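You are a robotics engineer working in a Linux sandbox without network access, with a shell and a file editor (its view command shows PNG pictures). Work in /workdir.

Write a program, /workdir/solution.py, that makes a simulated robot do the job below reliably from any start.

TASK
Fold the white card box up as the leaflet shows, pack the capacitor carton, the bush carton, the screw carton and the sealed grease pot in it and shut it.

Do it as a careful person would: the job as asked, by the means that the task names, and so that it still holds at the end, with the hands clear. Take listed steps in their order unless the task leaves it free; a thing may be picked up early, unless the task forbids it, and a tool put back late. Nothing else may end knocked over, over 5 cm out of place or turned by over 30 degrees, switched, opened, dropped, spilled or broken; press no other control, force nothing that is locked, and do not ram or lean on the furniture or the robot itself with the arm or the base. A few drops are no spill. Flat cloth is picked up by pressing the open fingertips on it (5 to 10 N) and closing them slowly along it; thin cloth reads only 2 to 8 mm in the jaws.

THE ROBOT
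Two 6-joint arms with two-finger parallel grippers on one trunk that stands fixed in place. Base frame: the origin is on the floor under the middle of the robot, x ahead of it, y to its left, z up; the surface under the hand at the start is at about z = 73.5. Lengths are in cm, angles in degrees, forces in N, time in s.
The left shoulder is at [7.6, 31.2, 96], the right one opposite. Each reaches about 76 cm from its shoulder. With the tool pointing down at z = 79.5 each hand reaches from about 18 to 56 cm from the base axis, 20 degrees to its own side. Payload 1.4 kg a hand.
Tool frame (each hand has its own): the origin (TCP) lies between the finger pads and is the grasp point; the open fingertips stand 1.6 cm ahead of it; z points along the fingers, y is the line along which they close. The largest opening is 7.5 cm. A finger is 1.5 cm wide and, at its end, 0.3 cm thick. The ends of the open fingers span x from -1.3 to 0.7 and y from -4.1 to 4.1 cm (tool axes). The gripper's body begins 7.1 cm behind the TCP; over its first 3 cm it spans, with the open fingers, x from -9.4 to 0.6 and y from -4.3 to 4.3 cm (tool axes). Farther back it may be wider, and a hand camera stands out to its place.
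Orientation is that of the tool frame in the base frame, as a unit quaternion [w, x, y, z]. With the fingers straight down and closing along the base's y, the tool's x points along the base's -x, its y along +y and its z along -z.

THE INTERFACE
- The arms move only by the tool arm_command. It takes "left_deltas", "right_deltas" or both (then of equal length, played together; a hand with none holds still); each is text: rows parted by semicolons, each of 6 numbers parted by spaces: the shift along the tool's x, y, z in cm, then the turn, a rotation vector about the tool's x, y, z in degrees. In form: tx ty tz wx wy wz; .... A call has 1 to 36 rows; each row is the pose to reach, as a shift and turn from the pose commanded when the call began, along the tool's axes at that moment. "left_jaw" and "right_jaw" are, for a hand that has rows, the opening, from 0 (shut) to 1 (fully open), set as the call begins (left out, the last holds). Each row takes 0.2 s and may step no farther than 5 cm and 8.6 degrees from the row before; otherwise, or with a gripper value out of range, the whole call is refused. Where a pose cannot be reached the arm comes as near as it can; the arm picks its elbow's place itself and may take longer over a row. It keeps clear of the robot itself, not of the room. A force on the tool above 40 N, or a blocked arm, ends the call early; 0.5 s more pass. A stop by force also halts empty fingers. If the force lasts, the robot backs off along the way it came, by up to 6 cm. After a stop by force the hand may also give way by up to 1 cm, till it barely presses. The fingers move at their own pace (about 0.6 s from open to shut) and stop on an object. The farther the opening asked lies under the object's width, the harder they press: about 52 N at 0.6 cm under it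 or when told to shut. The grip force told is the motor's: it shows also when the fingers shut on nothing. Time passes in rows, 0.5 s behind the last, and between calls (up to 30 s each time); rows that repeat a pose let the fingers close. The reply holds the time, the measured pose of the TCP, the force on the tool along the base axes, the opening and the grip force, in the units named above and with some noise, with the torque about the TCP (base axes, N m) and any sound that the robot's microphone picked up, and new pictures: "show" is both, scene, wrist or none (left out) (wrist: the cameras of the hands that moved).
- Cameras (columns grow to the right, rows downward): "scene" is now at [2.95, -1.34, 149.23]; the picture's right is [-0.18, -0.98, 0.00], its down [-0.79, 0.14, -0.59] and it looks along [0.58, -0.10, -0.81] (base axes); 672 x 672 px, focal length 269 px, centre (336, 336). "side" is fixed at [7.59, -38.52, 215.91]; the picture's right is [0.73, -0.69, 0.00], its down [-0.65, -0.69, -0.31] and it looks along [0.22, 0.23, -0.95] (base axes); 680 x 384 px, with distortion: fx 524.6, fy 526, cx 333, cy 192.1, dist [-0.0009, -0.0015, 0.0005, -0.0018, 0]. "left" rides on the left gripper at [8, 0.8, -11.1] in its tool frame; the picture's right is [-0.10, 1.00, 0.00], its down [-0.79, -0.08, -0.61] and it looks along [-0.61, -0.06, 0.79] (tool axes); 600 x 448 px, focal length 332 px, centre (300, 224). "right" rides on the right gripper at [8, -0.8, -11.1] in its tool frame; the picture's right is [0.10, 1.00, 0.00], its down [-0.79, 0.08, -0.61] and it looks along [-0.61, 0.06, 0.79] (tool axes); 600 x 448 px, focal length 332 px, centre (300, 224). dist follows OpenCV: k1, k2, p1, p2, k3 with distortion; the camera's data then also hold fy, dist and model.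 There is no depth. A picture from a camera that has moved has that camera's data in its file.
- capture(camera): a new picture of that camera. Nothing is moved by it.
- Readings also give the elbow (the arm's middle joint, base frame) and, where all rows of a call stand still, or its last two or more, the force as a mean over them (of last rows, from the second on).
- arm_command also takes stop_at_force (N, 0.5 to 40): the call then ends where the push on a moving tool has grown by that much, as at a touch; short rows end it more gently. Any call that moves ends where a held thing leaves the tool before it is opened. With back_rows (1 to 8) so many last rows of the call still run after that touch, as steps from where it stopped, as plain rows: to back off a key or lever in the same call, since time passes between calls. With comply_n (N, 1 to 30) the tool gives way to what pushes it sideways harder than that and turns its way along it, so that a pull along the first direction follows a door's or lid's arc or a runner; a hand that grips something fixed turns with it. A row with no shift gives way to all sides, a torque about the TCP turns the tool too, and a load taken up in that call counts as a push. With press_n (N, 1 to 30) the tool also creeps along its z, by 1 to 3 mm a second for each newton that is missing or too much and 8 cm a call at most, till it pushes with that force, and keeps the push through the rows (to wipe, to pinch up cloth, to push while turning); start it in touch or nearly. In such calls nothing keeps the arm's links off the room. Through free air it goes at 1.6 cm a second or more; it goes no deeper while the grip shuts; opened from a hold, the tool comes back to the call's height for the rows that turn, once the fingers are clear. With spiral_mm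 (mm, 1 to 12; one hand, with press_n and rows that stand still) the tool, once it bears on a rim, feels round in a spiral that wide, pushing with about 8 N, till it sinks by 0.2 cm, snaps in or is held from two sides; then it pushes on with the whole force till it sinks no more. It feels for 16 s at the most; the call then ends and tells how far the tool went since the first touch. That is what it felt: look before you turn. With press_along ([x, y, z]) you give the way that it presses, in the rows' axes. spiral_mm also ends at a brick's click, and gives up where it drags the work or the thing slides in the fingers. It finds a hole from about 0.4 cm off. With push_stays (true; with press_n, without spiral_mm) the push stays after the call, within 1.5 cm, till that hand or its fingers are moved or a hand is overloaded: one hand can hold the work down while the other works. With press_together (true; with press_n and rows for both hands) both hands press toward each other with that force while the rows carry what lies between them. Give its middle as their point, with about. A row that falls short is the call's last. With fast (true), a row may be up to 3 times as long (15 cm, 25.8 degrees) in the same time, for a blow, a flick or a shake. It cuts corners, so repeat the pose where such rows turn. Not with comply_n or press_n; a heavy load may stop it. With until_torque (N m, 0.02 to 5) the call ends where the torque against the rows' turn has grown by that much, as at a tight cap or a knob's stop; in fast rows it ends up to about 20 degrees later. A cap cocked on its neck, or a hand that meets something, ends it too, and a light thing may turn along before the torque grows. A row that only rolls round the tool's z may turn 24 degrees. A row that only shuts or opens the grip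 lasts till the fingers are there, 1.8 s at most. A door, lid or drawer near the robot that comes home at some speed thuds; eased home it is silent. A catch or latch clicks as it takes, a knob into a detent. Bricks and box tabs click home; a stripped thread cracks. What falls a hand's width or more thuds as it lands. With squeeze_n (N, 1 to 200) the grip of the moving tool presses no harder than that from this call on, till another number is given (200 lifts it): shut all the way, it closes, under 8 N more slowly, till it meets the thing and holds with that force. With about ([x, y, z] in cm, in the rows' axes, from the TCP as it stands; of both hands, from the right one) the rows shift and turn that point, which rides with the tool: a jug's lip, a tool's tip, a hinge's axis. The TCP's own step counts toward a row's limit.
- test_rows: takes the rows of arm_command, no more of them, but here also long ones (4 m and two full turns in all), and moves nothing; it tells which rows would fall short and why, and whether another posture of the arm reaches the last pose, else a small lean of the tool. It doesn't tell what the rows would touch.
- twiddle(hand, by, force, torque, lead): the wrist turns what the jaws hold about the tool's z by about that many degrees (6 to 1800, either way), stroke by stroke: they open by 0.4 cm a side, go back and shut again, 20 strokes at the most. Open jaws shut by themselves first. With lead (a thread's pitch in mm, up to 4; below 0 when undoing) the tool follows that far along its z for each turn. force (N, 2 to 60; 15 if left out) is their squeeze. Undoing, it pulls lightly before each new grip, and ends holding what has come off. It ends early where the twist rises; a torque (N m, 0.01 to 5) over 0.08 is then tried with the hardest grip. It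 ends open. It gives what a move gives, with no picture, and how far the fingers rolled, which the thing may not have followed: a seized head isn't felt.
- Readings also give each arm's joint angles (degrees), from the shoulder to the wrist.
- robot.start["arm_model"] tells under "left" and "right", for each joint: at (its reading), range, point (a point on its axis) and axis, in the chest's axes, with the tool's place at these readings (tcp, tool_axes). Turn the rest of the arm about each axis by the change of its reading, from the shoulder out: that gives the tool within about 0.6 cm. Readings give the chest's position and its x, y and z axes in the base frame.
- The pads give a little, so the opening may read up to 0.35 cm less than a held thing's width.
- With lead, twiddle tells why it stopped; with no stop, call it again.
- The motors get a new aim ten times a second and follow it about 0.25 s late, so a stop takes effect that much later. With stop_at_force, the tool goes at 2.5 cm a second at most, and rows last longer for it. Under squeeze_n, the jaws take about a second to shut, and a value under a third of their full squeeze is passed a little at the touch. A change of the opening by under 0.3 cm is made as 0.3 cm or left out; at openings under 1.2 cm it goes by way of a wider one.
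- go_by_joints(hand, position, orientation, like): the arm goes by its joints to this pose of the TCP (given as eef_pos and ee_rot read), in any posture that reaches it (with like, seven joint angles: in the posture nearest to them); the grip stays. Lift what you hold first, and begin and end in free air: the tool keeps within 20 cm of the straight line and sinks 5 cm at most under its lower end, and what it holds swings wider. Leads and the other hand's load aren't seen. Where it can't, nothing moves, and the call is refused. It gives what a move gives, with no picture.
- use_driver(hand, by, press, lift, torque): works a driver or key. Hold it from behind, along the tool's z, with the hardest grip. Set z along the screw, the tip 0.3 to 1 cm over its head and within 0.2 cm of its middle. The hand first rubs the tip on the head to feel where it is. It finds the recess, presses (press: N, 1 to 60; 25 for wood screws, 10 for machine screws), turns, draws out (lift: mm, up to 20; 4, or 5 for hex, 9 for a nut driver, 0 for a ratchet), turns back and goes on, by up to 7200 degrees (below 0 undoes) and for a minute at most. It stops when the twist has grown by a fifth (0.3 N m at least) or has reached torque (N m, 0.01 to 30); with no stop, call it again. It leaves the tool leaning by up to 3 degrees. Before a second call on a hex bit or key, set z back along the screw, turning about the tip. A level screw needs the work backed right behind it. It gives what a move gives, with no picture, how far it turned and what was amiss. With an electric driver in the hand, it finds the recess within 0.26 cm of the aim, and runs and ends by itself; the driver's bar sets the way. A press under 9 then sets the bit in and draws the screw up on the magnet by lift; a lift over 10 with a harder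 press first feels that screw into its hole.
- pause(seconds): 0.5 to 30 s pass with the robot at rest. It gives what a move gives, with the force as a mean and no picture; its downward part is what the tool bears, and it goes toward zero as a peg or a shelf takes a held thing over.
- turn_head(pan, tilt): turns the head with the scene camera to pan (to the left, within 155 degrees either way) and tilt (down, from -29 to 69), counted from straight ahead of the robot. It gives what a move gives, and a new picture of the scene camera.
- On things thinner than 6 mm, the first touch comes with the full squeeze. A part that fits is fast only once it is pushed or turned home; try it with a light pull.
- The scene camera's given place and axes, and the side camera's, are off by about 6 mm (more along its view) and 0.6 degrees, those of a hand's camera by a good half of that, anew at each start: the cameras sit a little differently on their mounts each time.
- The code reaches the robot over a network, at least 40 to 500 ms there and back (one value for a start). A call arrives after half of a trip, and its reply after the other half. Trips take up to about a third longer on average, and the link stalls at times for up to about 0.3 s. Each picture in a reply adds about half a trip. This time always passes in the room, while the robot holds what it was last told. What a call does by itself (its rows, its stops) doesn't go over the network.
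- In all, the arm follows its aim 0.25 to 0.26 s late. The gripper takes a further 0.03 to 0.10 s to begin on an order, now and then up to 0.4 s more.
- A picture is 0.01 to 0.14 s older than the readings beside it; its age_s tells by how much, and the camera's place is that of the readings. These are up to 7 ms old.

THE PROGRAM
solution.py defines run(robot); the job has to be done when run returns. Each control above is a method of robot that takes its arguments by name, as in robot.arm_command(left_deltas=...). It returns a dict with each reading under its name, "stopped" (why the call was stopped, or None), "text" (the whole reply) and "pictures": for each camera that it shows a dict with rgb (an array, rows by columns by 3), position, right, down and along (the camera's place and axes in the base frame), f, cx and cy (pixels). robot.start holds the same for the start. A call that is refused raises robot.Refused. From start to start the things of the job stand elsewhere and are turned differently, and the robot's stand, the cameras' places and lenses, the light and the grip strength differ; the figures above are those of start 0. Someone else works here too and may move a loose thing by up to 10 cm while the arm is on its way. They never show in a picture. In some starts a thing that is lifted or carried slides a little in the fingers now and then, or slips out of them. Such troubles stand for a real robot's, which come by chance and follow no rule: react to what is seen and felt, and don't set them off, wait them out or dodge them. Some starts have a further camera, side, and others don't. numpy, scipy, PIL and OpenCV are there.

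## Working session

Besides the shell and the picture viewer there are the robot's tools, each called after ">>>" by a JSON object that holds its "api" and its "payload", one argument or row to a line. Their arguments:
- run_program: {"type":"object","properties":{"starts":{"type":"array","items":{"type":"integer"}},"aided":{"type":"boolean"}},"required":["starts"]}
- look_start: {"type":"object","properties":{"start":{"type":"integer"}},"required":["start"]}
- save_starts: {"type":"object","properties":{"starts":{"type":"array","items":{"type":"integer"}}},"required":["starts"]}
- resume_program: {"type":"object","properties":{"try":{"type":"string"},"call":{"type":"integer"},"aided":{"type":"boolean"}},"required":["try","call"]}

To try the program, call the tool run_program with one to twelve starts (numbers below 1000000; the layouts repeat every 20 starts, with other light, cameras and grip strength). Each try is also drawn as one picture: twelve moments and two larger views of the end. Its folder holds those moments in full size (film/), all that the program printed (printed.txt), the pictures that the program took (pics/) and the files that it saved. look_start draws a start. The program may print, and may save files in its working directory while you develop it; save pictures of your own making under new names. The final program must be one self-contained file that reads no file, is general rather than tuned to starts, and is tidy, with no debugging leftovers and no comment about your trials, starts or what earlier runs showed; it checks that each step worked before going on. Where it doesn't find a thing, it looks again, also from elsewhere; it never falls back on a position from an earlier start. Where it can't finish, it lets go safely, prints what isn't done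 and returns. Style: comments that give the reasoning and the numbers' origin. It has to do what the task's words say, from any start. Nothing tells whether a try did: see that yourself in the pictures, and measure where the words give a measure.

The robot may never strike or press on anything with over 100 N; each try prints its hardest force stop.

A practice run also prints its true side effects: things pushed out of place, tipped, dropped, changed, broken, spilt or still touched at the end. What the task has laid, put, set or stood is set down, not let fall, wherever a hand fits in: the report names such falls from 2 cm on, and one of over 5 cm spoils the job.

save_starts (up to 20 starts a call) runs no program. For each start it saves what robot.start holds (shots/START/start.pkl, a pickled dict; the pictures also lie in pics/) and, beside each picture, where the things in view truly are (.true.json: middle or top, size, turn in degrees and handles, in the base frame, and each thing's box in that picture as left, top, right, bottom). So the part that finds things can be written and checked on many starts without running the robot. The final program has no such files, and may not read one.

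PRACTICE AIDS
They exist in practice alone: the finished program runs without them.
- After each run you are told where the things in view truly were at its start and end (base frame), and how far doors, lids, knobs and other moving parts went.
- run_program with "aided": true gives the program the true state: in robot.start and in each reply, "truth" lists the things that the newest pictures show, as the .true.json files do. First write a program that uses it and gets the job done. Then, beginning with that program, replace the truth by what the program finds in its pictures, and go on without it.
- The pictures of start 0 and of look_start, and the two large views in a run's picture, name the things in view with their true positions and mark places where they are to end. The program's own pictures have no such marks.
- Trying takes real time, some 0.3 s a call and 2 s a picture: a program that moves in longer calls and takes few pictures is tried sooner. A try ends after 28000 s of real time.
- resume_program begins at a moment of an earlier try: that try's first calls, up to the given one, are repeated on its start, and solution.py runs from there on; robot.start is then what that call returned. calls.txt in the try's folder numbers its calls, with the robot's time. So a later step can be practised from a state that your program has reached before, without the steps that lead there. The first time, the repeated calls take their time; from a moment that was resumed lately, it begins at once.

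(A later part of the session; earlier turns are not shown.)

```bash
cd /workdir && cat src/a_head* src/b_kin* src/c_model*
```

```text
"""Folds a flat card mailer box, packs four things in it and shuts it, with two light arms.

The card is modelled as rigid panels on creases. Its pose, the angle of each crease and the errors of the two arms are
one estimate, which every picture of a hand's camera updates by the card's cut edges. All work is laid out in the box
frame: the origin is the middle of the box's floor on the table, Y points to the lid, and X to the side wall that is
nearer to the robot once the card has been brought into place. Lengths are in cm, angles in degrees, forces in N.
"""
import re

import cv2
import numpy as np
from scipy.spatial.transform import Rotation

TABLE = 73.5                                                # height of the table's top
X, Y, Z = np.eye(3)


class Trouble(Exception):
    """A step did not have the effect that it should have."""


def V(*components):
    return np.array(components, float)


def unit(vector):
    return vector / np.linalg.norm(vector)


def cos(degrees):
    return np.cos(np.radians(degrees))


def sin(degrees):
    return np.sin(np.radians(degrees))


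def wrap(degrees):
    return (degrees + 180) % 360 - 180


def turn(vector):
    """The matrix of a rotation vector in degrees."""
    return cv2.Rodrigues(np.radians(V(*vector)))[0]


def rot(axis, degrees):
    return turn(unit(axis) * degrees)


def turn_between(A, B):
    """The rotation vector in degrees, in A's axes, that takes A to B."""
    return np.degrees(Rotation.from_matrix(A.T @ B).as_rotvec())


def frame(z, x):
    """Axes with z as given and x as near to the given one as that allows."""
    z = unit(z)
    x = unit(x - z * (x @ z))
    return np.column_stack([x, np.cross(z, x), z])


# ---------------------------------------------------------------------------------------------------------------------
# The arms. Lengths and ranges are those of robot.start['arm_model'], the ranges cut by 2 degrees.
# ---------------------------------------------------------------------------------------------------------------------

HANDS = ('left', 'right')
SIDE = {'left': -1, 'right': 1}
ARM_BASE = {hand: V(6, -30 * SIDE[hand], 96) for hand in HANDS}
UPPER_ARM, FOREARM, WRIST_LINK = 26.4, 25.23, 7.4
LIMITS = np.array([[-148, 173], [-88, 118], [20, 175], [-88, 88], [2, 178], [-118, 118]], float)
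STIFFNESS = V(300, 280, 250, 17, 17, 13)                    # N m per radian, from how far each joint gives under a push
OPEN = 7.5
TIP = V(.2, 0, 1.6)                                         # from the TCP to the point between the fingertips, in tool axes
WRIST = V(4.4, 0, 16.65) + TIP                              # from the fifth joint to that point
# Sections through a finger, from the tip up: tool z, the flaring edge's x, thickness. The straight edge is at x = 0.7.
FINGER = [(1.6, -.4, .3), (-1.0, -3.4, .7), (-4.8, -9.4, 2.0), (-7.5, -9.4, 2.2)]


def arm(hand, tip, R):
    """Joint angles, joint axes and a point on each axis for a pose of the fingertips. Joints 2 to 4 are parallel, so the
    arm lies in one upright plane. Beyond the reach, the elbow's angle runs out of its range in step with what is missing."""
    side, base = SIDE[hand], ARM_BASE[hand]
    wrist, z = tip - R @ WRIST, R[:, 2]
    ahead = unit((wrist - base) * (1, 1, 0))
    across = np.cross(Z, ahead)
    link = unit(z - across * (z @ across))
    shoulder, fourth, fifth = base + 2 * ahead, wrist - WRIST_LINK * link, np.cross(across, link)
    out, up = (fourth - shoulder) @ ahead, (fourth - shoulder)[2]
    c = (out ** 2 + up ** 2 - UPPER_ARM ** 2 - FOREARM ** 2) / (2 * UPPER_ARM * FOREARM)
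    bend = np.degrees(np.arccos(np.clip(c, -1, 1)))
    q1 = side * np.degrees(np.arctan2(ahead[1], ahead[0]))
    q2 = np.degrees(np.arctan2(out, up) - np.arctan2(FOREARM * sin(bend), UPPER_ARM + FOREARM * c))
    q3 = bend + 13.77 - 100 * max(c - 1, 0)                 # the forearm is cranked by 13.77 degrees
    q4 = wrap(np.degrees(np.arctan2(link @ ahead, link[2])) - q2 - q3)
    q5 = 90 - side * np.degrees(np.arcsin(np.clip(z @ across, -1, 1)))
    q6 = side * np.degrees(np.arctan2(np.cross(fifth, R[:, 0]) @ z, fifth @ R[:, 0]))
    elbow = shoulder + UPPER_ARM * (ahead * sin(q2) + Z * cos(q2))
    return (V(q1, q2, q3, q4, q5, q6), np.array([Z, across, across, across, fifth, z]),
            np.array([base, shoulder, elbow, fourth, wrist, wrist]))


def bent(chain, tip, R, degrees):
    """The pose after each joint of the chain has turned by so many degrees."""
    for axis, point, angle in list(zip(chain[1], chain[2], degrees))[::-1]:
        Q = turn(axis * angle)
        tip, R = point + Q @ (tip - point), Q @ R
    return tip, R


def levers(chain, point):
    """How far a point on the hand moves per radian of each joint; also each joint's torque per newton at that point."""
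    return np.cross(chain[1], point - chain[2])


def margin(hand, tip, R):
    """Degrees to the nearest joint limit. The wrist also has to stay 9 cm ahead of the robot's mount, which ends at x = 15."""
    angles, _, points = arm(hand, tip, R)
    return min((angles - LIMITS[:, 0]).min(), (LIMITS[:, 1] - angles).min(), (points[5, 0] - 24) * 4)


def rolled(hand, tip, z, roll):
    """Tool axes with z as given and the last joint at about roll."""
    R = frame(z, (ARM_BASE[hand] - tip) * (1, 1, 0))
    for _ in range(4):
        R = rot(z, (roll - arm(hand, tip, R)[0][5]) * SIDE[hand]) @ R
    return R


# ---------------------------------------------------------------------------------------------------------------------
# The card. Its cutting pattern is that of the flat blank as the hand cameras measure it.
# ---------------------------------------------------------------------------------------------------------------------

T = .28                                                     # the card's thickness


def mirrored(half):
    return half + [(-x, y) for x, y in half[::-1]]


def build_panels():
    """Each panel's outline on the flat blank, the panel that it hangs on, and a point and the axis of its crease."""
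    panels = {}

    def add(name, parent, pivot, axis, outline):
        points = np.array(outline, float)
        if cv2.contourArea(points.astype('f'), oriented=True) < 0:
            points = points[::-1]
        panels[name] = dict(parent=parent, pivot=V(*pivot, T / 2), axis=V(*axis, 0), outline=points)

    add('floor', None, (0, 0), (1, 0), mirrored([(9.15, -8.65), (9.15, 8.65)]))
    add('front', 'floor', (0, -8.65), (-1, 0), mirrored([(9.15, -13.97), (9.15, -8.65)]))
    add('top', 'front', (0, -13.97), (-1, 0), mirrored([(8.8, -14.64), (8.8, -13.97)]))
    add('inner', 'top', (0, -14.64), (-1, 0),
        mirrored([(3.3, -19.83), (3.5, -20.13), (6.5, -20.13), (6.7, -19.83), (8.8, -19.83), (8.8, -14.64)]))
    add('back', 'floor', (0, 8.65), (1, 0), mirrored([(9.15, 8.65), (9.15, 13.9)]))
    add('lid', 'back', (0, 13.9), (1, 0), mirrored([(8.75, 13.9), (8.75, 30.35)]))
    add('flap', 'lid', (0, 30.35), (1, 0), mirrored([(8.25, 30.35), (7.1, 34.8)]))
    wall = np.array([(9.15, -8.33), (14.5, -8.33), (14.5, 8.33), (9.15, 8.33)])
    ear = np.array([(9.45, 8.33), (14.3, 8.33), (14.3, 12.35), (13.3, 14.35), (9.45, 14.35)])
    wing = np.array([(8.75, 14.6), (9.5, 14.6), (11.2, 16.0), (12.25, 17.6), (13.25, 19.4), (13.25, 27.9), (8.75, 29.7)])
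    for x, side in ((1, 'near'), (-1, 'far')):
        add(side, 'floor', (9.15 * x, 0), (0, -x), wall * (x, 1))
        for y, end in ((-1, ' front'), (1, ' back')):
            add(side + end, side, (11.9 * x, 8.33 * y), (y, 0), ear * (x, y))
        add(side + ' wing', 'lid', (8.75 * x, 22), (0, -x), wing * (x, 1))
    return panels


PANELS = build_panels()
NAMES = list(PANELS)
HINGES = NAMES[1:]
SLOTS = [np.array([(a, -8.2), (a, -7.72), (b, -7.72), (b, -8.2)]) for a, b in ((-6.7, -3.3), (3.3, 6.7))]
# The panels that are creased on the table: where the fingers work on the crease, the way the panel lies, and its length.
CREASES = {'far': (V(-9.15, 0, T), -X, 5.35), 'near': (V(9.15, 0, T), X, 5.35),
           'far wing': (V(-8.75, 23.5, T), -X, 4.5), 'near wing': (V(8.75, 23.5, T), X, 4.5),
           'flap': (V(0, 30.35, T), Y, 4.45), 'inner': (V(1.5, -14.4, T), -Y, 5.43)}


def panel_poses(angles):
    """Turn and shift from the flat blank to the box frame for each panel. The wall's top is too narrow to be seen by
    itself, so the angle given for the inner wall is that of both creases together."""
    angles = dict(angles, inner=angles['inner'] - angles['top'])
    poses = {'floor': (np.eye(3), np.zeros(3))}
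    for name in HINGES:
        panel = PANELS[name]
        (R0, t0), R = poses[panel['parent']], rot(panel['axis'], angles[name])
        poses[name] = R0 @ R, t0 + R0 @ (panel['pivot'] - R @ panel['pivot'])
    return poses


def panel_corners(angles):
    """Each panel's outline in the box frame."""
    return [PANELS[name]['outline'] @ R[:, :2].T + t for name, (R, t) in panel_poses(angles).items()]


def card_points(angles):
    """The corners of all panels and the middles of their sides, in the box frame."""
    outlines = panel_corners(angles)
    return np.vstack(outlines + [(corners + np.roll(corners, 1, 0)) / 2 for corners in outlines])


def draw_blank():
    """The flat blank at 1 mm a pixel, each pixel holding its panel's number or -1."""
    image = np.full((600, 320), -1, np.int16)
    for number, name in enumerate(NAMES):
        cv2.fillPoly(image, [np.round((PANELS[name]['outline'] + (16, 22)) * 160).astype(np.int32)], number, shift=4)
    return image


BLANK = draw_blank()


def panel_at(xy):
    ij = np.round((np.clip(xy, -99, 99) + (16, 22)) * 10).astype(int)
    return BLANK[np.clip(ij[..., 1], 0, 599), np.clip(ij[..., 0], 0, 319)]


def cut_edges():
    """Points every 3.5 mm along the cut edges: their panels, places and directions. Creases are too faint to be of use."""
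    rows = []
    outlines = [(number, PANELS[name]['outline'], False) for number, name in enumerate(NAMES)] + [(0, s, True) for s in SLOTS]
    for number, outline, is_slot in outlines:
        for a, b in zip(outline, np.roll(outline, -1, 0)):
            along = unit(b - a)
            for point in a + np.arange(.25, np.linalg.norm(b - a) - .2, .35)[:, None] * along:
                if is_slot or panel_at(point + .16 * V(along[1], -along[0])) < 0:
                    rows.append((number, *point, *along))
    rows = np.array(rows)
    return rows[:, 0].astype(int), rows[:, 1:3], rows[:, 3:5]


EDGE_PANEL, EDGE_XY, EDGE_DIR = cut_edges()
```

>>> {"api": "run_program", "payload": {
  "starts": [59,43,46,55],
  "aided": true
}}

```text
start 59: the program ran to its end; ended at 1262 s after 824 calls; force stops 0; side effects: none; picture: runs/087_start59/film.png
truly, at the start (base frame, cm): white card box middle [50.0, -22.2, 73.6], turned -178.0 degrees; capacitor carton middle [59.8, 15.7, 75.8], turned -100.0 degrees; white card box inside top [50.0, -22.4, 73.8], turned -178.0 degrees; bush carton middle [52.6, 9.9, 75.7], turned -100.0 degrees; screw carton middle [49.0, 17.7, 75.6], turned -100.0 degrees; sealed grease pot middle [42.8, 11.7, 75.7], turned -100.0 degrees; white card box right side middle [38.2, -22.6, 73.6], turned to 0.0 degrees (shut 90.0, open 0.0); white card box right front ear middle [37.8, -11.4, 73.6], turned to -0.0 degrees (shut 90.0, open 0.0); white card box right back ear middle [38.6, -33.9, 73.6], turned to 0.0 degrees (shut 90.0, open 0.0); white card box front wall middle [49.6, -10.9, 73.6], turned to -0.0 degrees (shut 90.0, open 0.0); white card box wall top middle [49.5, -7.9, 73.6], turned to -0.0 degrees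 (shut 90.0, open 0.0); white card box inner wall middle [49.4, -5.0, 73.6], turned to -0.0 degrees (shut 90.0, open 0.0); white card box back wall middle [50.4, -33.6, 73.6], turned to -0.0 degrees (shut 90.0, open 0.0); white card box right lid wing middle [40.0, -45.1, 73.6], turned to 0.0 degrees (shut 90.0, open 0.0); white card box left side middle [61.8, -21.8, 73.6], turned to 0.0 degrees (shut 90.0, open 0.0); white card box left front ear middle [61.4, -10.6, 73.6], turned to -0.0 degrees (shut 90.0, open 0.0)
truly, at the end (base frame, cm): white card box middle [41.8, -6.4, 73.6], turned -177.0 degrees; capacitor carton middle [37.7, -4.3, 74.9], turned -72.0 degrees; white card box inside top [41.8, -6.6, 73.8], turned -177.0 degrees; bush carton middle [37.8, -10.8, 74.8], turned -87.0 degrees; screw carton middle [45.8, -3.6, 74.7], turned -87.0 degrees; sealed grease pot middle [45.3, -9.8, 74.9], turned -103.0 degrees; white card box right back ear middle [35.9, -15.0, 76.3], turned to 89.6 degrees (shut 90.0, open 0.0); white card box back wall middle [42.2, -15.2, 76.3], turned to 87.5 degrees (shut 90.0, open 0.0)
truly, parts that move: white card box right side turns from 90 (shut) to 0 (open) degrees: 0 at the start, 0 to 145.4 on the way, 89.1 at the end; white card box right front ear turns from 90 (shut) to 0 (open) degrees: -0 at the start, -20.1 to 166.7 on the way, 89.6 at the end; white card box right back ear turns from 90 (shut) to 0 (open) degrees: 0 at the start, -20.2 to 169.5 on the way, 89.6 at the end; white card box front wall turns from 90 (shut) to 0 (open) degrees: -0 at the start, -0.1 to 90.6 on the way, 89.6 at the end; white card box wall top turns from 90 (shut) to 0 (open) degrees: -0 at the start, -0.1 to 79.7 on the way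, 75.8 at the end; white card box inner wall turns from 90 (shut) to 0 (open) degrees: -0 at the start, -0.1 to 124.2 on the way, 103.1 at the end; white card box back wall turns from 90 (shut) to 0 (open) degrees: -0 at the start, -0.4 to 90.5 on the way, 87.5 at the end; white card box right lid wing turns from 90 (shut) to 0 (open) degrees: 0 at the start, 0 to 168.6 on the way, 93.6 at the end

start 43: the program ran to its end; ended at 1172 s after 726 calls; force stops 1, the hardest at 46 N; side effects: none; picture: runs/087_start43/film.png
truly, at the start (base frame, cm): white card box middle [35.9, -12.2, 73.6], turned 179.0 degrees; capacitor carton middle [47.0, 20.0, 75.8], turned -112.0 degrees; white card box inside top [35.9, -12.4, 73.8], turned 179.0 degrees; bush carton middle [38.8, 15.7, 75.7], turned -112.0 degrees; screw carton middle [36.7, 24.1, 75.6], turned -112.0 degrees; sealed grease pot middle [29.5, 19.4, 75.7], turned -112.0 degrees; white card box right front ear middle [24.2, -0.7, 73.6], turned to -0.0 degrees (shut 90.0, open 0.0); spares board middle [38.7, 19.5, 74.1], turned -112.0 degrees; white card box right side middle [24.0, -12.0, 73.6], turned to 0.0 degrees (shut 90.0, open 0.0); white card box front wall middle [36.0, -0.9, 73.6], turned to -0.0 degrees (shut 90.0, open 0.0); white card box wall top middle [36.1, 2.1, 73.6], turned to -0.0 degrees (shut 90.0, open 0.0); white card box inner wall middle [36.1, 5.1, 73.6], turned to -0.0 degrees (shut 90.0, open 0.0); white card box right back ear middle [23.9, -23.2, 73.6], turned to 0.0 degrees (shut 90.0, open 0.0); white card box left front ear middle [47.8, -1.1, 73.6], turned to -0.0 degrees (shut 90.0, open 0.0); white card box back wall middle [35.7, -23.5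, 73.6], turned to -0.0 degrees (shut 90.0, open 0.0); white card box left side middle [47.7, -12.4, 73.6], turned to 0.0 degrees (shut 90.0, open 0.0)
truly, at the end (base frame, cm): white card box middle [39.1, -7.9, 73.6], turned -178.0 degrees; capacitor carton middle [35.8, -6.0, 74.9], turned -28.0 degrees; white card box inside top [39.1, -8.1, 73.8], turned -178.0 degrees; bush carton middle [35.9, -12.4, 74.8], turned -14.0 degrees; white card box right back ear middle [33.2, -16.5, 76.3], turned to 89.6 degrees (shut 90.0, open 0.0); spares board middle [38.7, 19.5, 74.1], turned -112.0 degrees; white card box back wall middle [39.5, -16.7, 76.3], turned to 87.5 degrees (shut 90.0, open 0.0); white card box left back ear middle [45.7, -16.1, 76.3], turned to 89.6 degrees (shut 90.0, open 0.0); white card box right lid wing middle [30.4, -8.6, 77.1], turned to 89.9 degrees (shut 90.0, open 0.0)
truly, parts that move: white card box right front ear turns from 90 (shut) to 0 (open) degrees: -0 at the start, -21.3 to 165.8 on the way, 89.6 at the end; white card box right side turns from 90 (shut) to 0 (open) degrees: 0 at the start, 0 to 146 on the way, 89.1 at the end; white card box front wall turns from 90 (shut) to 0 (open) degrees: -0 at the start, -1 to 90.6 on the way, 89.6 at the end; white card box wall top turns from 90 (shut) to 0 (open) degrees: -0 at the start, -1.3 to 81.3 on the way, 77.1 at the end; white card box inner wall turns from 90 (shut) to 0 (open) degrees: -0 at the start, -0 to 126.1 on the way, 101.9 at the end; white card box right back ear turns from 90 (shut) to 0 (open) degrees: 0 at the start, -21.5 to 165.4 on the way, 89.6 at the end; white card box left front ear turns from 90 (shut) to 0 (open) degrees: -0 at the start, -28.8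 to 164.4 on the way, 89.6 at the end; white card box back wall turns from 90 (shut) to 0 (open) degrees: -0 at the start, -1 to 90.5 on the way, 87.5 at the end

start 46: the program ran to its end; ended at 1115 s after 737 calls; force stops 0; side effects: none; picture: runs/087_start46/film.png
truly, at the start (base frame, cm): white card box middle [46.7, -27.6, 73.6], turned -171.0 degrees; capacitor carton middle [59.6, 12.2, 75.8], turned -109.0 degrees; white card box inside top [46.7, -27.8, 73.8], turned -171.0 degrees; bush carton middle [51.7, 7.6, 75.7], turned -109.0 degrees; screw carton middle [49.3, 15.9, 75.6], turned -109.0 degrees; sealed grease pot middle [42.2, 10.9, 75.7], turned -109.0 degrees; white card box right front ear middle [33.3, -18.3, 73.6], turned to -0.0 degrees (shut 90.0, open 0.0); white card box right side middle [35.0, -29.4, 73.6], turned to 0.0 degrees (shut 90.0, open 0.0); white card box front wall middle [45.0, -16.4, 73.6], turned to -0.0 degrees (shut 90.0, open 0.0); white card box wall top middle [44.5, -13.5, 73.6], turned to -0.0 degrees (shut 90.0, open 0.0); white card box inner wall middle [44.1, -10.6, 73.6], turned to -0.0 degrees (shut 90.0, open 0.0); white card box right back ear middle [36.7, -40.5, 73.6], turned to 0.0 degrees (shut 90.0, open 0.0); white card box left front ear middle [56.6, -14.7, 73.6], turned to -0.0 degrees (shut 90.0, open 0.0); white card box back wall middle [48.4, -38.8, 73.6], turned to -0.0 degrees (shut 90.0, open 0.0); white card box left side middle [58.4, -25.8, 73.6], turned to 0.0 degrees (shut 90.0, open 0.0); white card box left back ear middle [60.1, -37.0, 73.6], turned to 0.0 degrees (shut 90.0, open 0.0)
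truly, at the end (base frame, cm): white card box middle [38.8, -9.2, 73.6], turned -177.0 degrees; capacitor carton middle [34.9, -7.2, 74.9], turned -72.0 degrees; white card box inside top [38.8, -9.4, 73.8], turned -177.0 degrees; bush carton middle [34.9, -13.8, 74.8], turned -87.0 degrees; screw carton middle [42.8, -6.6, 74.7], turned -87.0 degrees; sealed grease pot middle [42.0, -12.5, 74.9], turned -81.0 degrees; white card box right back ear middle [32.9, -17.9, 76.3], turned to 89.6 degrees (shut 90.0, open 0.0); white card box back wall middle [39.2, -18.0, 76.3], turned to 87.5 degrees (shut 90.0, open 0.0); white card box left back ear middle [45.4, -17.3, 76.3], turned to 89.6 degrees (shut 90.0, open 0.0); white card box right lid wing middle [30.0, -10.0, 77.1], turned to 87.9 degrees (shut 90.0, open 0.0); white card box lid middle [38.8, -10.0, 79.1], turned to 91.1 degrees (shut 90.0, open 0.0); white card box right side middle [29.6, -9.7, 76.3], turned to 89.1 degrees (shut 90.0, open 0.0)
truly, parts that move: white card box right front ear turns from 90 (shut) to 0 (open) degrees: -0 at the start, -25.5 to 166.1 on the way, 89.6 at the end; white card box right side turns from 90 (shut) to 0 (open) degrees: 0 at the start, 0 to 147.6 on the way, 89.1 at the end; white card box front wall turns from 90 (shut) to 0 (open) degrees: -0 at the start, -0.1 to 90.6 on the way, 89.6 at the end; white card box wall top turns from 90 (shut) to 0 (open) degrees: -0 at the start, -0.7 to 81.2 on the way, 77.4 at the end; white card box inner wall turns from 90 (shut) to 0 (open) degrees: -0 at the start, -0 to 127.2 on the way, 101.6 at the end; white card box right back ear turns from 90 (shut) to 0 (open) degrees: 0 at the start, -25.6 to 166.8 on the way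, 89.6 at the end; white card box left front ear turns from 90 (shut) to 0 (open) degrees: -0 at the start, -22.8 to 164.4 on the way, 89.6 at the end; white card box back wall turns from 90 (shut) to 0 (open) degrees: -0 at the start, -1.4 to 90.5 on the way, 87.5 at the end

start 55: the program ran to its end; ended at 1171 s after 764 calls; force stops 3, the hardest at 50 N; side effects: none; picture: runs/087_start55/film.png
truly, at the start (base frame, cm): white card box middle [49.1, -8.8, 73.6], turned -179.0 degrees; capacitor carton middle [37.7, 20.2, 75.8], turned 91.0 degrees; white card box inside top [49.1, -8.9, 73.8], turned -179.0 degrees; bush carton middle [43.6, 27.3, 75.7], turned 91.0 degrees; screw carton middle [48.7, 20.4, 75.6], turned 91.0 degrees; sealed grease pot middle [53.6, 27.5, 75.7], turned 91.0 degrees; white card box right front ear middle [37.1, 2.3, 73.6], turned to -0.0 degrees (shut 90.0, open 0.0); spares board middle [45.1, 23.9, 74.1], turned 91.0 degrees; white card box right side middle [37.3, -9.0, 73.6], turned to 0.0 degrees (shut 90.0, open 0.0); white card box right back ear middle [37.5, -20.2, 73.6], turned to 0.0 degrees (shut 90.0, open 0.0); white card box front wall middle [48.9, 2.6, 73.6], turned to -0.0 degrees (shut 90.0, open 0.0); white card box wall top middle [48.8, 5.6, 73.6], turned to -0.0 degrees (shut 90.0, open 0.0); white card box inner wall middle [48.8, 8.5, 73.6], turned to -0.0 degrees (shut 90.0, open 0.0); white card box back wall middle [49.3, -20.1, 73.6], turned to -0.0 degrees (shut 90.0, open 0.0); white card box right lid wing middle [38.7, -31.4, 73.6], turned to 0.0 degrees (shut 90.0, open 0.0); white card box left front ear middle [60.7, 2.7, 73.6], turned to -0.0 degrees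 (shut 90.0, open 0.0)
truly, at the end (base frame, cm): white card box middle [39.3, -8.2, 73.6], turned -177.0 degrees; capacitor carton middle [35.3, -5.9, 74.9], turned 154.0 degrees; bush carton middle [35.9, -12.8, 74.8], turned 167.0 degrees; screw carton middle [43.6, -5.7, 74.7], turned 93.0 degrees; sealed grease pot middle [42.9, -11.3, 74.9], turned 20.0 degrees; white card box right back ear middle [33.5, -16.9, 76.3], turned to 89.6 degrees (shut 90.0, open 0.0); spares board middle [45.1, 23.9, 74.1], turned 91.0 degrees; white card box back wall middle [39.7, -17.0, 76.3], turned to 87.6 degrees (shut 90.0, open 0.0); white card box left back ear middle [46.0, -16.3, 76.3], turned to 89.7 degrees (shut 90.0, open 0.0); white card box right lid wing middle [30.6, -9.0, 77.0], turned to 87.9 degrees (shut 90.0, open 0.0)
truly, parts that move: white card box right front ear turns from 90 (shut) to 0 (open) degrees: -0 at the start, -18.7 to 165.3 on the way, 89.6 at the end; white card box right side turns from 90 (shut) to 0 (open) degrees: 0 at the start, 0 to 145.1 on the way, 89.2 at the end; white card box right back ear turns from 90 (shut) to 0 (open) degrees: 0 at the start, -18.8 to 169.2 on the way, 89.6 at the end; white card box front wall turns from 90 (shut) to 0 (open) degrees: -0 at the start, -0.4 to 90.7 on the way, 89.6 at the end; white card box wall top turns from 90 (shut) to 0 (open) degrees: -0 at the start, -0.1 to 79.8 on the way, 76.2 at the end; white card box inner wall turns from 90 (shut) to 0 (open) degrees: -0 at the start, -0 to 124.9 on the way, 102.9 at the end; white card box back wall turns from 90 (shut) to 0 (open) degrees: -0 at the start, -0.4 to 90.5 on the way, 87.6 at the end; white card box right lid wing turns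 from 90 (shut) to 0 (open) degrees: 0 at the start, 0 to 153.9 on the way, 87.9 at the end
```

```bash
cd /workdir && cat src/d_vis* src/d_wroom*
```

```text
# ---------------------------------------------------------------------------------------------------------------------
# Fitting the card to a picture
# ---------------------------------------------------------------------------------------------------------------------

RANDOM = np.random.default_rng(0)


class Picture:
    """White card and brown table differ most in the blue channel and in warmth, which is log(red / blue) counted from
    that of the brightest tenth of the picture. Warmth depends neither on shade nor on the camera's colour cast."""

    def __init__(self, pic):
        self.rgb, self.f, self.c = pic['rgb'], pic['f'], V(pic['cx'] - .5, pic['cy'] - .5)
        self.pos = V(*pic['position'])
        self.axes = Rotation.from_matrix(np.column_stack([pic['right'], pic['down'], pic['along']])).as_matrix()
        image = self.rgb.astype('f') + 4
        self.blue = cv2.GaussianBlur(image[..., 2], (0, 0), .7)
        self.white = np.percentile(self.blue, 90)
        image = cv2.GaussianBlur(image, (0, 0), 1)
        self.warm = np.log(image[..., 0] / image[..., 2])
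        self.warm -= np.median(self.warm[self.blue >= self.white])
        self.free = np.ones(self.blue.shape, np.uint8)

    def pixels(self, points):
        """Where points given in the camera's axes show."""
        return points[..., :2] / np.maximum(points[..., 2:], .5) * self.f + self.c

    def hide(self, corners):
        """Leaves out the part of the picture that a solid with these corners covers, with 9 pixels to spare."""
        hull = cv2.convexHull(np.round(self.pixels(corners)).astype(np.int32))
        cv2.fillPoly(self.free, [hull], 0)
        cv2.polylines(self.free, [hull], True, 0, 18)

    def is_free(self, pixels):
        columns, rows = np.moveaxis(pixels.reshape(len(pixels), -1, 2).astype('f'), -1, 0)
        return cv2.remap(self.free, columns, rows, cv2.INTER_NEAREST).reshape(pixels.shape[:-1]) > 0


def stacked(angles):
    return [np.array(part) for part in zip(*panel_poses(angles).values())]


def first_hit(eye, rays, Rs, ts):
    """The number of the first panel along each ray, or -1."""
    eyes, rays = np.einsum('pji,pj->pi', Rs, eye - ts), np.einsum('pji,nj->pni', Rs, rays)
    face = np.where(eyes[:, 2] > T / 2, T, 0)
    depth = (face - eyes[:, 2])[:, None] / np.where(abs(rays[..., 2]) < 1e-6, 1e-6, rays[..., 2])
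    hit = (depth > 0) & (panel_at(eyes[:, None, :2] + depth[..., None] * rays[..., :2]) == np.arange(len(Rs))[:, None])
    return np.where(hit.any(0), np.where(hit, depth, np.inf).argmin(0), -1)


def edge_points(eye, axes, angles, chosen, face):
    """The chosen edge points, at the given height in the card, in the axes of a camera that is given in the box frame."""
    Rs, ts = (part[EDGE_PANEL[chosen]] for part in stacked(angles))
    return (np.einsum('nij,nj->ni', Rs, np.c_[EDGE_XY[chosen], face]) + ts - eye) @ axes


def steps_along(pic, pixels, normals, reach):
    """For each pixel, the offsets along its normal of the three likeliest steps from card to ground, or 1e4 for none.
    A step is a drop by a tenth at least, from something white to something that is warmer or much darker."""
    offsets = np.arange(-reach - 4, reach + 8.1, .5)
    line = (pixels[:, None] + normals[:, None] * offsets[:, None]).astype('f')
    blue, warm = (cv2.remap(layer, line[..., 0], line[..., 1], cv2.INTER_LINEAR, borderValue=np.nan) for layer in (pic.blue, pic.warm))

    def at(profile, shift):
        return profile[..., 8 + int(2 * shift):len(offsets) - 16 + int(2 * shift)]

    before, drop, after = (np.nan_to_num(at(blue, shift - 1) - at(blue, shift + 1)) for shift in (-.5, 0, .5))
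    inside = at(blue, -3)
    is_step = ((drop >= before) & (drop > after) & (drop > .1 * inside) & (inside > .25 * pic.white) & (at(warm, -4) < .25)
               & ((at(warm, 2) - at(warm, -4) > .08) | (at(blue, 2) < .6 * inside)) & at(pic.is_free(line), 0))
    strength = drop / np.nan_to_num(inside, nan=1) / (1 + (at(offsets, 0) / reach) ** 2)
    peaks = at(offsets, 0) + .25 * (before - after) / np.minimum(before - 2 * drop + after, -1e-6)
    return np.take_along_axis(np.where(is_step, peaks, 1e4), np.argsort(np.where(is_step, -strength, 1), 1)[:, :3], 1)


def find_edges(pic, eye, axes, angles, reach):
    """The edge points that should show, with their faces, pixels, outward normals, steps found nearby, and weights.
    An edge shows against the table, or against other card where its own dark cut face is 2 pixels wide."""
    Rs, ts = stacked(angles)
    face = np.where(np.einsum('pj,pj->p', Rs[:, :, 2], eye - ts) > T / 2, T, 0)[EDGE_PANEL]
    points = edge_points(eye, axes, angles, slice(None), face)
    pixels, zeros = pic.pixels(points), np.zeros(len(points))

    def image_of(shift):
        return pic.pixels(points + np.einsum('nij,nj->ni', Rs[EDGE_PANEL], shift) @ axes) - pixels

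    def panel_beside(offset):
        return first_hit(eye, np.c_[(pixels + offset * normals - pic.c) / pic.f, zeros + 1] @ axes.T, Rs, ts)

    along = 7 * image_of(np.c_[.05 * EDGE_DIR, zeros])
    spacing = np.linalg.norm(along, axis=1) + 1e-9
    normals = along[:, ::-1] * (1, -1) / spacing[:, None]
    normals *= np.sign((image_of(np.c_[.05 * EDGE_DIR[:, ::-1] * (1, -1), zeros]) * normals).sum(1))[:, None]
    cut_face = (image_of(np.c_[zeros, zeros, T - 2 * face]) * normals).sum(1)
    shown = np.flatnonzero((points[:, 2] > 3) & pic.is_free(pixels + 3 * normals) & pic.is_free(pixels - 3 * normals)
                           & (panel_beside(-2.5) == EDGE_PANEL) & ((panel_beside(2) < 0) | (cut_face > 1.8)))
    if len(shown) == 0:
        return None
    pixels, normals = pixels[shown], normals[shown]
    return shown, face[shown], pixels, normals, steps_along(pic, pixels, normals, reach), np.minimum(spacing[shown] / 4, 1)


def fit_edges(pic, scene, count):
    """Robust least squares over count unknowns of unit spread, for which scene(z) gives camera and folds. The search
    narrows from 40 pixels to 4, and the wide rounds set out from many places, since parallel edges are easily mixed up.
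    Returns the unknowns, their covariance, and for each panel how many edge points were found and how many were due."""
    z = np.zeros(count)
    for reach, tries in ((40, 60), (12, 12), (4, 1)):
        found = find_edges(pic, *scene(z), reach)
        if found is None:
            return z, np.eye(count), dict.fromkeys(NAMES, (0, 0))
        shown, face, pixels, normals, steps, weights = found
        J = np.array([((pic.pixels(edge_points(*scene(z + dz), shown, face)) - pixels) * normals).sum(1) * 100
                      for dz in np.eye(count) * .01]).T
        moves = RANDOM.normal(size=(tries, count)) * reach / 40
        moves[0] = 0
        for scale in np.geomspace(reach / 4, max(reach / 20, .8), 10):
            errors = steps - (moves @ J.T)[..., None]
            errors = np.take_along_axis(errors, abs(errors).argmin(2)[..., None], 2)[..., 0]
            trust = 1 / (1 + (errors / scale) ** 2)
            w = weights / 4 * (trust / scale) ** 2          # neighbouring points err alike, so four count as one
            H = np.einsum('tn,ni,nj->tij', w, J, J, optimize=True) + np.eye(count)
            score = (weights / 4 * trust).sum(1) - ((z + moves) ** 2).sum(1) / 2
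            moves += np.linalg.solve(H, ((w * errors) @ J - z - moves)[..., None])[..., 0]
        best = score.argmax()
        z = z + moves[best]
    good, panels = abs(errors[best]) < 1.5, EDGE_PANEL[shown]
    return z, np.linalg.inv(H[best]), {name: (int(good[panels == k].sum()), int((panels == k).sum())) for k, name in enumerate(NAMES)}


def find_tip(pic, guess):
    """The topmost point of a dark finger that reaches from below into the white card round the guessed pixel, or None."""
    left, top = np.round(guess).astype(int) - 26
    patch = cv2.resize(pic.rgb[top:top + 52, left:left + 52, 0].astype('f'), None, fx=4, fy=4, interpolation=cv2.INTER_CUBIC)
    dark, light = np.percentile(patch[-24:], 8), np.percentile(patch, 80)
    mask = (patch < min(dark + .4 * (light - dark), 2 * dark + 10)).astype(np.uint8)
    _, labels, stats, _ = cv2.connectedComponentsWithStats(mask)
    fingers = [k for k, (_, y, _, height, area) in enumerate(stats) if k and y > 4 and y + height == len(patch) and area > 600]
    if light < dark + 30 or len(fingers) != 1:
        return None
    finger = labels == fingers[0]
    row = np.argmax(finger.sum(1) >= 8)
    columns = np.flatnonzero(finger[row + 5])
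    return V(left + (columns.mean() + .5) / 4 - .5, top + row / 4 - .5) if len(columns) <= 40 else None


# ---------------------------------------------------------------------------------------------------------------------
# The table from above
# ---------------------------------------------------------------------------------------------------------------------

ROUND = np.array([(cos(a), sin(a)) for a in np.arange(0, 360, 15)])
GRID = .5                                                   # cm per cell of the map
GRID_XY = np.stack(np.meshgrid(np.arange(10, 90, GRID), np.arange(-80, 55, GRID), indexing='ij'), -1)


def disc(cm):
    return cv2.getStructuringElement(cv2.MORPH_ELLIPSE, (2 * int(cm / GRID) + 1,) * 2)


class TableMap:
    """The head camera's picture laid on the table's plane: where the card lies, what stands round it, where the table ends."""

    def __init__(self, pic):
        self.eye = pic.pos
        u = pic.pixels((np.dstack([GRID_XY, np.full(GRID_XY.shape[:2], TABLE)]) - pic.pos) @ pic.axes).astype('f')
        self.green, blue, self.warm = (cv2.remap(layer, u[..., 0], u[..., 1], cv2.INTER_LINEAR)
                                       for layer in (pic.rgb[..., 1].astype('f'), pic.blue, pic.warm))
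        self.white = ((self.warm < .22) & (blue > .3 * pic.white)).astype('f')

    def shadow(self, corners, box):
        """The cells that the card hides from the camera, in a square of 80 cm round its middle."""
        mask = np.zeros((161, 161), np.uint8)
        origin = V(*box[:2], TABLE)
        for points in corners:
            rays = points @ rot(Z, box[2]).T + origin - self.eye
            flat = self.eye + rays * ((TABLE - self.eye[2]) / rays[:, 2:]) - origin
            cv2.fillPoly(mask, [np.round(16 * (flat[:, 1::-1] / GRID + 80)).astype(np.int32)], 1, shift=4)
        return mask

    def find_card(self, angles, yaws):
        """The pose (x, y, yaw) at which the card's shape is most white inside and least white just outside, and that contrast."""
        corners = panel_corners(angles)
        box = V(42, -15, 0)
        for _ in range(2):
            found = []
            for yaw in yaws:
                inside = self.shadow(corners, V(*box[:2], yaw))
                ring = cv2.dilate(inside, disc(2.5)) - inside
                score = cv2.filter2D(self.white, -1, inside / inside.sum() - ring / ring.sum(), borderType=cv2.BORDER_REPLICATE)
                found.append((score.max(), *GRID_XY.reshape(-1, 2)[score.argmax()], yaw))
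            contrast, *box = max(found)
            yaws = box[2] + np.arange(-5, 6)
        return V(*box), contrast

    def find_room(self, angles, box):
        """Maps what is in the way. The leaflet and the board are both much lighter than the table."""
        i, j = np.round((box[:2] - GRID_XY[0, 0]) / GRID).astype(int)
        card = np.pad(np.zeros(self.white.shape, np.uint8), 80)
        card[i:i + 161, j:j + 161] = self.shadow(panel_corners(angles), box)
        card = card[80:-80, 80:-80]
        covered = cv2.dilate(card, disc(1.5)) > 0
        wood = np.median(self.green[(cv2.dilate(card, disc(8)) > 0) & ~covered & (self.warm > .3)])
        light = ((self.green > wood + .42 * (np.median(self.green[card > 0]) - wood)) & ~covered).astype(np.uint8)
        self.edge = self.front_edge((self.green < .6 * wood) | (self.warm < .2), covered | (light > 0), box[0])
        light[GRID_XY[..., 0] < self.edge - 2] = 0
        light = cv2.morphologyEx(cv2.morphologyEx(light, cv2.MORPH_CLOSE, disc(1)), cv2.MORPH_OPEN, disc(1.5))
        self.clearance = GRID * cv2.distanceTransform(1 - light, cv2.DIST_L2, 5)

    def front_edge(self, dark, hidden, limit):
        """The x at which the wood ends, at the dark gap under the top or at the robot's own mount. The robot stands square
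        to the table. The camera also sees the top's front face, which looks like up to 3 cm more of it."""
        columns = abs(GRID_XY[0, :, 1] + 15) < 40
        for row in range(int((limit - GRID_XY[0, 0, 0]) / GRID), 0, -1):
            seen = columns & ~hidden[row]
            if dark[row, seen].sum() > .6 * max(seen.sum(), 20):
                return GRID_XY[row, 0, 0] + 3
        return GRID_XY[0, 0, 0]

    def room_at(self, xy):
        ij = np.clip(np.round((xy - GRID_XY[0, 0]) / GRID).astype(int), 0, V(*self.clearance.shape).astype(int) - 1)
        return self.clearance[ij[..., 0], ij[..., 1]]
```

```bash
cd /workdir && cat src/e_cell*
```

```text
# ---------------------------------------------------------------------------------------------------------------------
# The robot and what it knows
# ---------------------------------------------------------------------------------------------------------------------

# The estimate: the box's x, y and yaw, the creases' angles, and for each arm the errors of its joint readings, the turn
# of its camera on the mount, and the shift of the arm as a whole.
BOX, FOLDS = slice(0, 3), slice(3, 17)
JOINTS = {'left': slice(17, 23), 'right': slice(26, 32)}
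MOUNT = {'left': slice(23, 26), 'right': slice(32, 35)}
STAND = {'left': slice(35, 38), 'right': slice(38, 41)}
UNKNOWNS = 41
CM_PER_N = .03                                              # how far the arm gives along the fingers


class Pose:
    """Where the point between the fingertips is to be (box frame), and the force with which the hand is to push at a point."""

    def __init__(self, tip, R, push=V(0, 0, 0), at=None):
        self.tip, self.R, self.push, self.at = tip, R, push, tip if at is None else at


def first_covariance():
    """The hands are turned by 2 to 6 degrees from their readings, mostly in the wrist, yet in the middle of their range
    the fingertips are off by millimetres only. So each arm gets the shift that makes up for its joints' errors there."""
    P = np.eye(UNKNOWNS) * .05 ** 2
    for hand in HANDS:
        middle = V(42, ARM_BASE[hand][1], TABLE + 15)
        effects = np.zeros((UNKNOWNS, 6))
        effects[JOINTS[hand]] = np.eye(6)
        effects[STAND[hand]] = -np.radians(levers(arm(hand, middle, frame(-Z, -X)), middle)).T
        P += effects * V(.5, .6, 1, 3.2, 2, 2.3) ** 2 @ effects.T
        P[STAND[hand], STAND[hand]] += np.eye(3) * .2 ** 2
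        P[MOUNT[hand], MOUNT[hand]] += np.eye(3) * .35 ** 2
    return P


class Cell:
    """Keeps the estimate x with its covariance P, and moves the hands by it."""

    def __init__(self, robot):
        self.robot, self.last = robot, robot.start
        self.aim = {hand: self.reading(hand) for hand in HANDS}        # the commanded poses, from which rows are counted
        self.x, self.P = np.zeros(UNKNOWNS), first_covariance()
        self.shift = {hand: np.zeros(3) for hand in HANDS}             # of each camera on its hand
        self.calibrated = dict.fromkeys(HANDS, False)
        self.clicks, self.laden, self.table = 0, None, None

    def call(self, name, **arguments):
        try:
            reply = getattr(self.robot, name)(**arguments)
        except self.robot.Refused as refusal:
            raise Trouble('the robot refused a call: %s' % refusal)
        if 'left_eef_pos' in reply:
            self.last = reply
        self.clicks += sum(line.count('click') for line in reply['text'].split('\n') if line.startswith('heard'))
        return reply

    # The card

    def box(self, x=None):
        x = self.x if x is None else x
        return V(x[0], x[1], TABLE), rot(Z, x[2])

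    def world(self, pose):
        origin, B = self.box()
        return origin + B @ pose.tip, B @ pose.R

    def local(self, tip, R):
        origin, B = self.box()
        return Pose(B.T @ (tip - origin), B.T @ R)

    def angles(self):
        return dict(zip(HINGES, self.x[FOLDS]))

    def fold(self, name):
        return self.angles()[name]

    def spread(self, name):
        return np.sqrt(np.diag(self.P)[FOLDS][HINGES.index(name)])

    def expect(self, name, angle, spread):
        """Sets a crease to what the work on it should have made of it."""
        k = FOLDS.start + HINGES.index(name)
        self.x[k], self.P[k], self.P[:, k] = angle, 0, 0
        self.P[k, k] = spread ** 2

    def loosen(self, cm, degrees, folds=0):
        """Allows for the box having shifted and turned, and for its raised panels having moved."""
        self.P[BOX, BOX] += np.diag(V(cm, cm, degrees) ** 2)
        self.P[FOLDS, FOLDS] += np.diag((folds * (abs(self.x[FOLDS]) > 3)) ** 2.)

    # The hands

    def reading(self, hand):
        w, x, y, z = self.last[hand + '_ee_rot']
        R = Rotation.from_quat([x, y, z, w]).as_matrix()
        return V(*self.last[hand + '_eef_pos']) + R @ TIP, R

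    def pose(self, hand):
        """The hand's true pose in the box frame."""
        tip, R = self.reading(hand)
        tip, R = bent(arm(hand, tip, R), tip, R, self.x[JOINTS[hand]])
        return self.local(tip + self.x[STAND[hand]], R)

    def gap(self, hand):
        return self.last[hand + '_opening']

    def force(self, hand):
        return self.box()[1].T @ V(*self.last[hand + '_ft_force'])

    def command(self, hand, pose):
        """What the readings have to be asked for, so that the hand stands at the pose and pushes as it says."""
        tip, R = self.world(pose)
        tip, B = tip - self.x[STAND[hand]], self.box()[1]
        chain = arm(hand, tip, R)
        torques = levers(chain, tip + B @ (pose.at - pose.tip)) @ B @ pose.push / 100
        return bent(chain, tip, R, np.degrees(torques / STIFFNESS) - self.x[JOINTS[hand]])

    def margin(self, hand, pose):
        """The joints' stops limit the true pose, and the robot's own check limits the commanded one."""
        return min(margin(hand, *self.world(pose)), margin(hand, *self.command(hand, pose)))

    def eased(self, hand, pose, room=6):
        """The pose leant toward or away from the arm's base by no more than it takes to leave the joints so much room."""
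        across = np.cross(Z, (pose.tip - self.local(ARM_BASE[hand], pose.R).tip) * (1, 1, 0))
        options = []
        for lean in sorted(range(-40, 41, 4), key=abs):
            leant = Pose(pose.tip, rot(across, lean) @ pose.R)
            options.append((self.margin(hand, leant), leant))
            if options[-1][0] >= room:
                break
        return max(options, key=lambda option: option[0])[1]

    def upright(self, hand, tip, roll=0):
        """The pose at a point with the fingers as nearly straight down as the arm allows and the last joint at roll."""
        at = self.world(Pose(tip, np.eye(3)))[0]
        return self.eased(hand, self.local(at, rolled(hand, at, -Z, roll)))

    def settle(self, hand):
        """In free air the arm rests within 2 mm of its aim, so more than that is what a stop has left over."""
        (t0, R0), (t1, R1) = self.aim[hand], self.reading(hand)
        if np.linalg.norm(t1 - t0) > .3 or np.linalg.norm(turn_between(R0, R1)) > .9:
            self.aim[hand] = t1, R1

    # Moving

    def drive(self, hand, targets, step=3, swing=7, gap=None, holding=False, **options):
        """Straight moves through targets given as readings, in rows of at most step cm and swing degrees. Tells whether
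        the hand went all the way. A panel that slides out of the jaws stops a call too, but ends the move only if holding."""
        rows = [self.aim[hand]]
        for to_tip, to_R in targets:
            tip, R = rows[-1]
            w = turn_between(R, to_R)
            count = int(max(np.linalg.norm(to_tip - tip) / step, np.linalg.norm(w) / swing)) + 1
            rows += [(tip + (to_tip - tip) * f, R @ turn(w * f)) for f in np.arange(1, count + 1) / count]
        if gap is not None:
            options[hand + '_jaw'] = float(np.clip(gap / OPEN, 0, 1))
        for first in range(0, len(rows) - 1, 36):
            part = rows[first:first + 37]
            tip, R = part[0]
            options[hand + '_deltas'] = '; '.join(
                ' '.join('%.3f' % v for v in (*(R.T @ (t - Q @ TIP - tip) + TIP), *turn_between(R, Q))) for t, Q in part[1:])
            reply = self.call('arm_command', **options)
            self.aim[hand] = part[-1]
            if reply['stopped']:
                self.aim[hand] = self.reading(hand)
                slid = re.search(r'row (\d+).*left the tool', reply['stopped'])
                return bool(slid) and not holding and self.drive(
                    hand, rows[first + int(slid[1]):], 1.01 * step, 1.01 * swing, holding=True, **options)
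            if 'out of reach' in reply['text']:
                self.aim[hand] = where_cut_short(part, reply['text']) or self.reading(hand)
                return False
        return True

    def move(self, hand, *poses, **options):
        return self.drive(hand, [self.command(hand, pose) for pose in poses], **options)

    def follow(self, hand, pose, push, gap=None, load=1):
        """One step against a springy load. The wrist gives by 1 cm for 2.5 N, so its lag tells the push for the next step."""
        self.move(hand, *[Pose(pose.tip, pose.R, push)] * 2, gap=gap, step=1)
        return np.clip(push + 2 * load * (pose.tip - self.pose(hand).tip), -14, 14)

    def skyline(self, start, end):
        """How high the fingertips have to be to pass over the card. The open hand is 10 cm wide there and wider above."""
        origin, B = self.box()
        points = card_points(self.angles()) @ B.T + origin
        aside = np.linalg.norm((points - np.linspace(start, end, 20)[:, None])[..., :2], axis=2).min(0)
        return (1.15 * (points[:, 2] - TABLE) + .6 - .8 * np.maximum(aside - 5, 0)).max()

    def route(self, hand, goal, height):
        """Up, across with the last joint kept within its range, and down. On the way the hand leans as its reach demands."""
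        (t0, R0), (t1, R1) = self.world(self.pose(hand)), self.world(goal)
        level = TABLE + max(height, self.skyline(t0, t1))
        a, b = (V(t[0], t[1], max(t[2], level)) for t in (t0, t1))
        roll0, roll1 = arm(hand, t0, R0)[0][5], arm(hand, t1, R1)[0][5]
        way = [(t, R0) for t in np.linspace(t0, a, int((a[2] - t0[2]) / 3) + 2)[1:]]
        count = int(max(np.linalg.norm(b - a) / 6, abs(roll1 - roll0) / 20)) + 1
        for f in np.arange(1, count) / count:
            t = a + (b - a) * f
            way.append((t, rolled(hand, t, unit(R0[:, 2] * (1 - f) + R1[:, 2] * f), roll0 + (roll1 - roll0) * f)))
        return [self.eased(hand, self.local(t, R)) for t, R in way + [(b, R1)]] + [goal]

    def travel(self, hand, goal, height=14, **options):
        """Goes from free air to free air, at least so high over the table."""
        self.settle(hand)
        for _ in range(3):
            done = self.move(hand, *self.route(hand, goal, height), **options)
            self.settle(hand)
            if options.get('holding') and (self.gap(hand) < 1.2 or 'left the tool' in (self.last['stopped'] or '')):
                raise Trouble('the %s hand has lost what it held' % hand)
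            if done or np.linalg.norm(self.pose(hand).tip - goal.tip) < 1.5:
                return
            if self.last['stopped']:
                break
        raise Trouble('the %s hand cannot get to where it is needed' % hand)

    # Looking

    def picture(self, camera):
        return Picture(self.call('capture', camera=camera)['pictures'][camera])

    def lens(self, hand, pic):
        """The hand camera's place, from the fingertips, and its axes, both in tool axes."""
        tip, R = self.reading(hand)
        return R.T @ (pic.pos - tip) + self.shift[hand], R.T @ pic.axes

    def camera(self, name, pic):
        """A camera's true place and axes in the base frame."""
        if name not in HANDS:
            return pic.pos, pic.axes
        (tip, R), (eye, axes) = self.world(self.pose(name)), self.lens(name, pic)
        return tip + R @ eye, R @ turn(self.x[MOUNT[name]]) @ axes

    def find_fingers(self, hand, pic):
        """Corrects the camera's place on the hand by where it sees the corners of the open fingertips."""
        eye, axes = self.lens(hand, pic)
        corners = [V(.7, side * (self.gap(hand) / 2 + .08), 1.3) - TIP - eye for side in (-1, 1)]
        pixels = [find_tip(pic, pic.pixels(corner @ axes)) for corner in corners]
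        if any(pixel is None for pixel in pixels):
            return False
        rays = [unit(axes @ V(*((pixel - pic.c) / pic.f), 1)) for pixel in pixels]
        across = [np.eye(3) - np.outer(ray, ray) for ray in rays]
        shift = np.linalg.solve(sum(across) + .005 * np.eye(3), sum(A @ corner for A, corner in zip(across, corners)))
        if np.linalg.norm(shift) > 1.5:                     # the mount is off by half a centimetre at the most
            return False
        self.shift[hand] = self.shift[hand] + shift
        return True

    def hide_fingers(self, hand, pic):
        """Leaves out the fingers, the gripper's body and a thing that it holds."""
        eye, axes = self.lens(hand, pic)
        half = self.gap(hand) / 2
        solids = [[(x, side * (half + y), z) for z, flare, thick in pair for x in (flare, .7) for y in (0, thick)]
                  for side in (-1, 1) for pair in zip(FINGER, FINGER[1:])]
        solids.append([(x, y, z) for x in (-9.4, .7) for y in (-6, 6) for z in (-6.8, -12)])
        if self.laden == hand:
            solids.append([(x, y, z) for x in (-3.2, 3.2) for y in (-half, half) for z in (-.7, 2.7)])
        for solid in solids:
            pic.hide((np.array(solid) - TIP - eye) @ axes)

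    def match(self, hand, pic):
        """Fits the estimate to a picture of the hand's camera. Each joint also gets a little play that holds for this picture only."""
        (tip, R), (eye, axes) = self.reading(hand), self.lens(hand, pic)
        chain, L = arm(hand, tip, R), np.linalg.cholesky(self.P + 1e-9 * np.eye(UNKNOWNS))

        def scene(z):
            x = self.x + L @ z[6:]
            origin, B = self.box(x)
            t, Q = bent(chain, tip, R, x[JOINTS[hand]] + V(.15, .15, .2, .3, .3, .3) * z[:6])
            return B.T @ (t + x[STAND[hand]] + Q @ eye - origin), B.T @ Q @ turn(x[MOUNT[hand]]) @ axes, dict(zip(HINGES, x[FOLDS]))

        z, C, seen = fit_edges(pic, scene, 6 + UNKNOWNS)
        good, due = np.sum(list(seen.values()), 0)
        self.views[good] = scene(z) #D
        return dict(x=self.x + L @ z[6:], P=L @ C[6:, 6:] @ L.T, seen=seen, good=good, share=good / max(due, 55))

    def look(self, hand, fold=None, guesses=(), pic=None):
        """Updates the estimate from a picture, and tells whether the card, and that fold, showed clearly. Where the edges
        aren't as expected, the card may have slid, or the fold may be near one of the guesses."""
        def shows(result):
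            return fold is None or result['seen'][fold][0] >= max(8, .45 * result['seen'][fold][1])

        self.settle(hand)
        pic = pic or self.picture(hand)
        self.hide_fingers(hand, pic)
        self.views = {} #D
        best, before = self.match(hand, pic), (self.x.copy(), self.P.copy())
        self.loosen(2.5, 6, 5)
        for guess in (None, None, *guesses):
            if best['share'] > .75 and shows(best):
                break
            if guess is not None:
                self.expect(fold, guess, 10)
            other = self.match(hand, pic)
            if other['good'] + 30 * shows(other) > 1.05 * best['good'] + 30 * shows(best):
                best = other
        found = best['share'] > .55                         # a right fit finds 70 to 95 % of the edge points, a wrong one under half
        self.x, self.P = (best['x'], best['P']) if found else before
        self.seen = best['seen']; self.share = best['share']; self.debug(pic, self.views[best['good']]) #D
        return found and shows(best) and (fold is None or self.spread(fold) < 3.5)


def where_cut_short(rows, text):
    """A row that is out of reach ends its call, and the command stays as far before that row's end as the reply says."""
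    short = re.search(r'out of reach.*?row (\d+).*?short by ([\d.]+) cm and ([\d.]+) deg', text)
    if not short or not 0 < int(short[1]) < len(rows):
        return None
    (t0, R0), (t1, R1) = rows[int(short[1]) - 1], rows[int(short[1])]
    w = turn_between(R0, R1)
    missing = max(float(short[2]) / max(np.linalg.norm(t1 - t0), .1), float(short[3]) / max(np.linalg.norm(w), .1))
    done = max(1 - missing, 0)
    return t0 + done * (t1 - t0), R0 @ turn(done * w)
```

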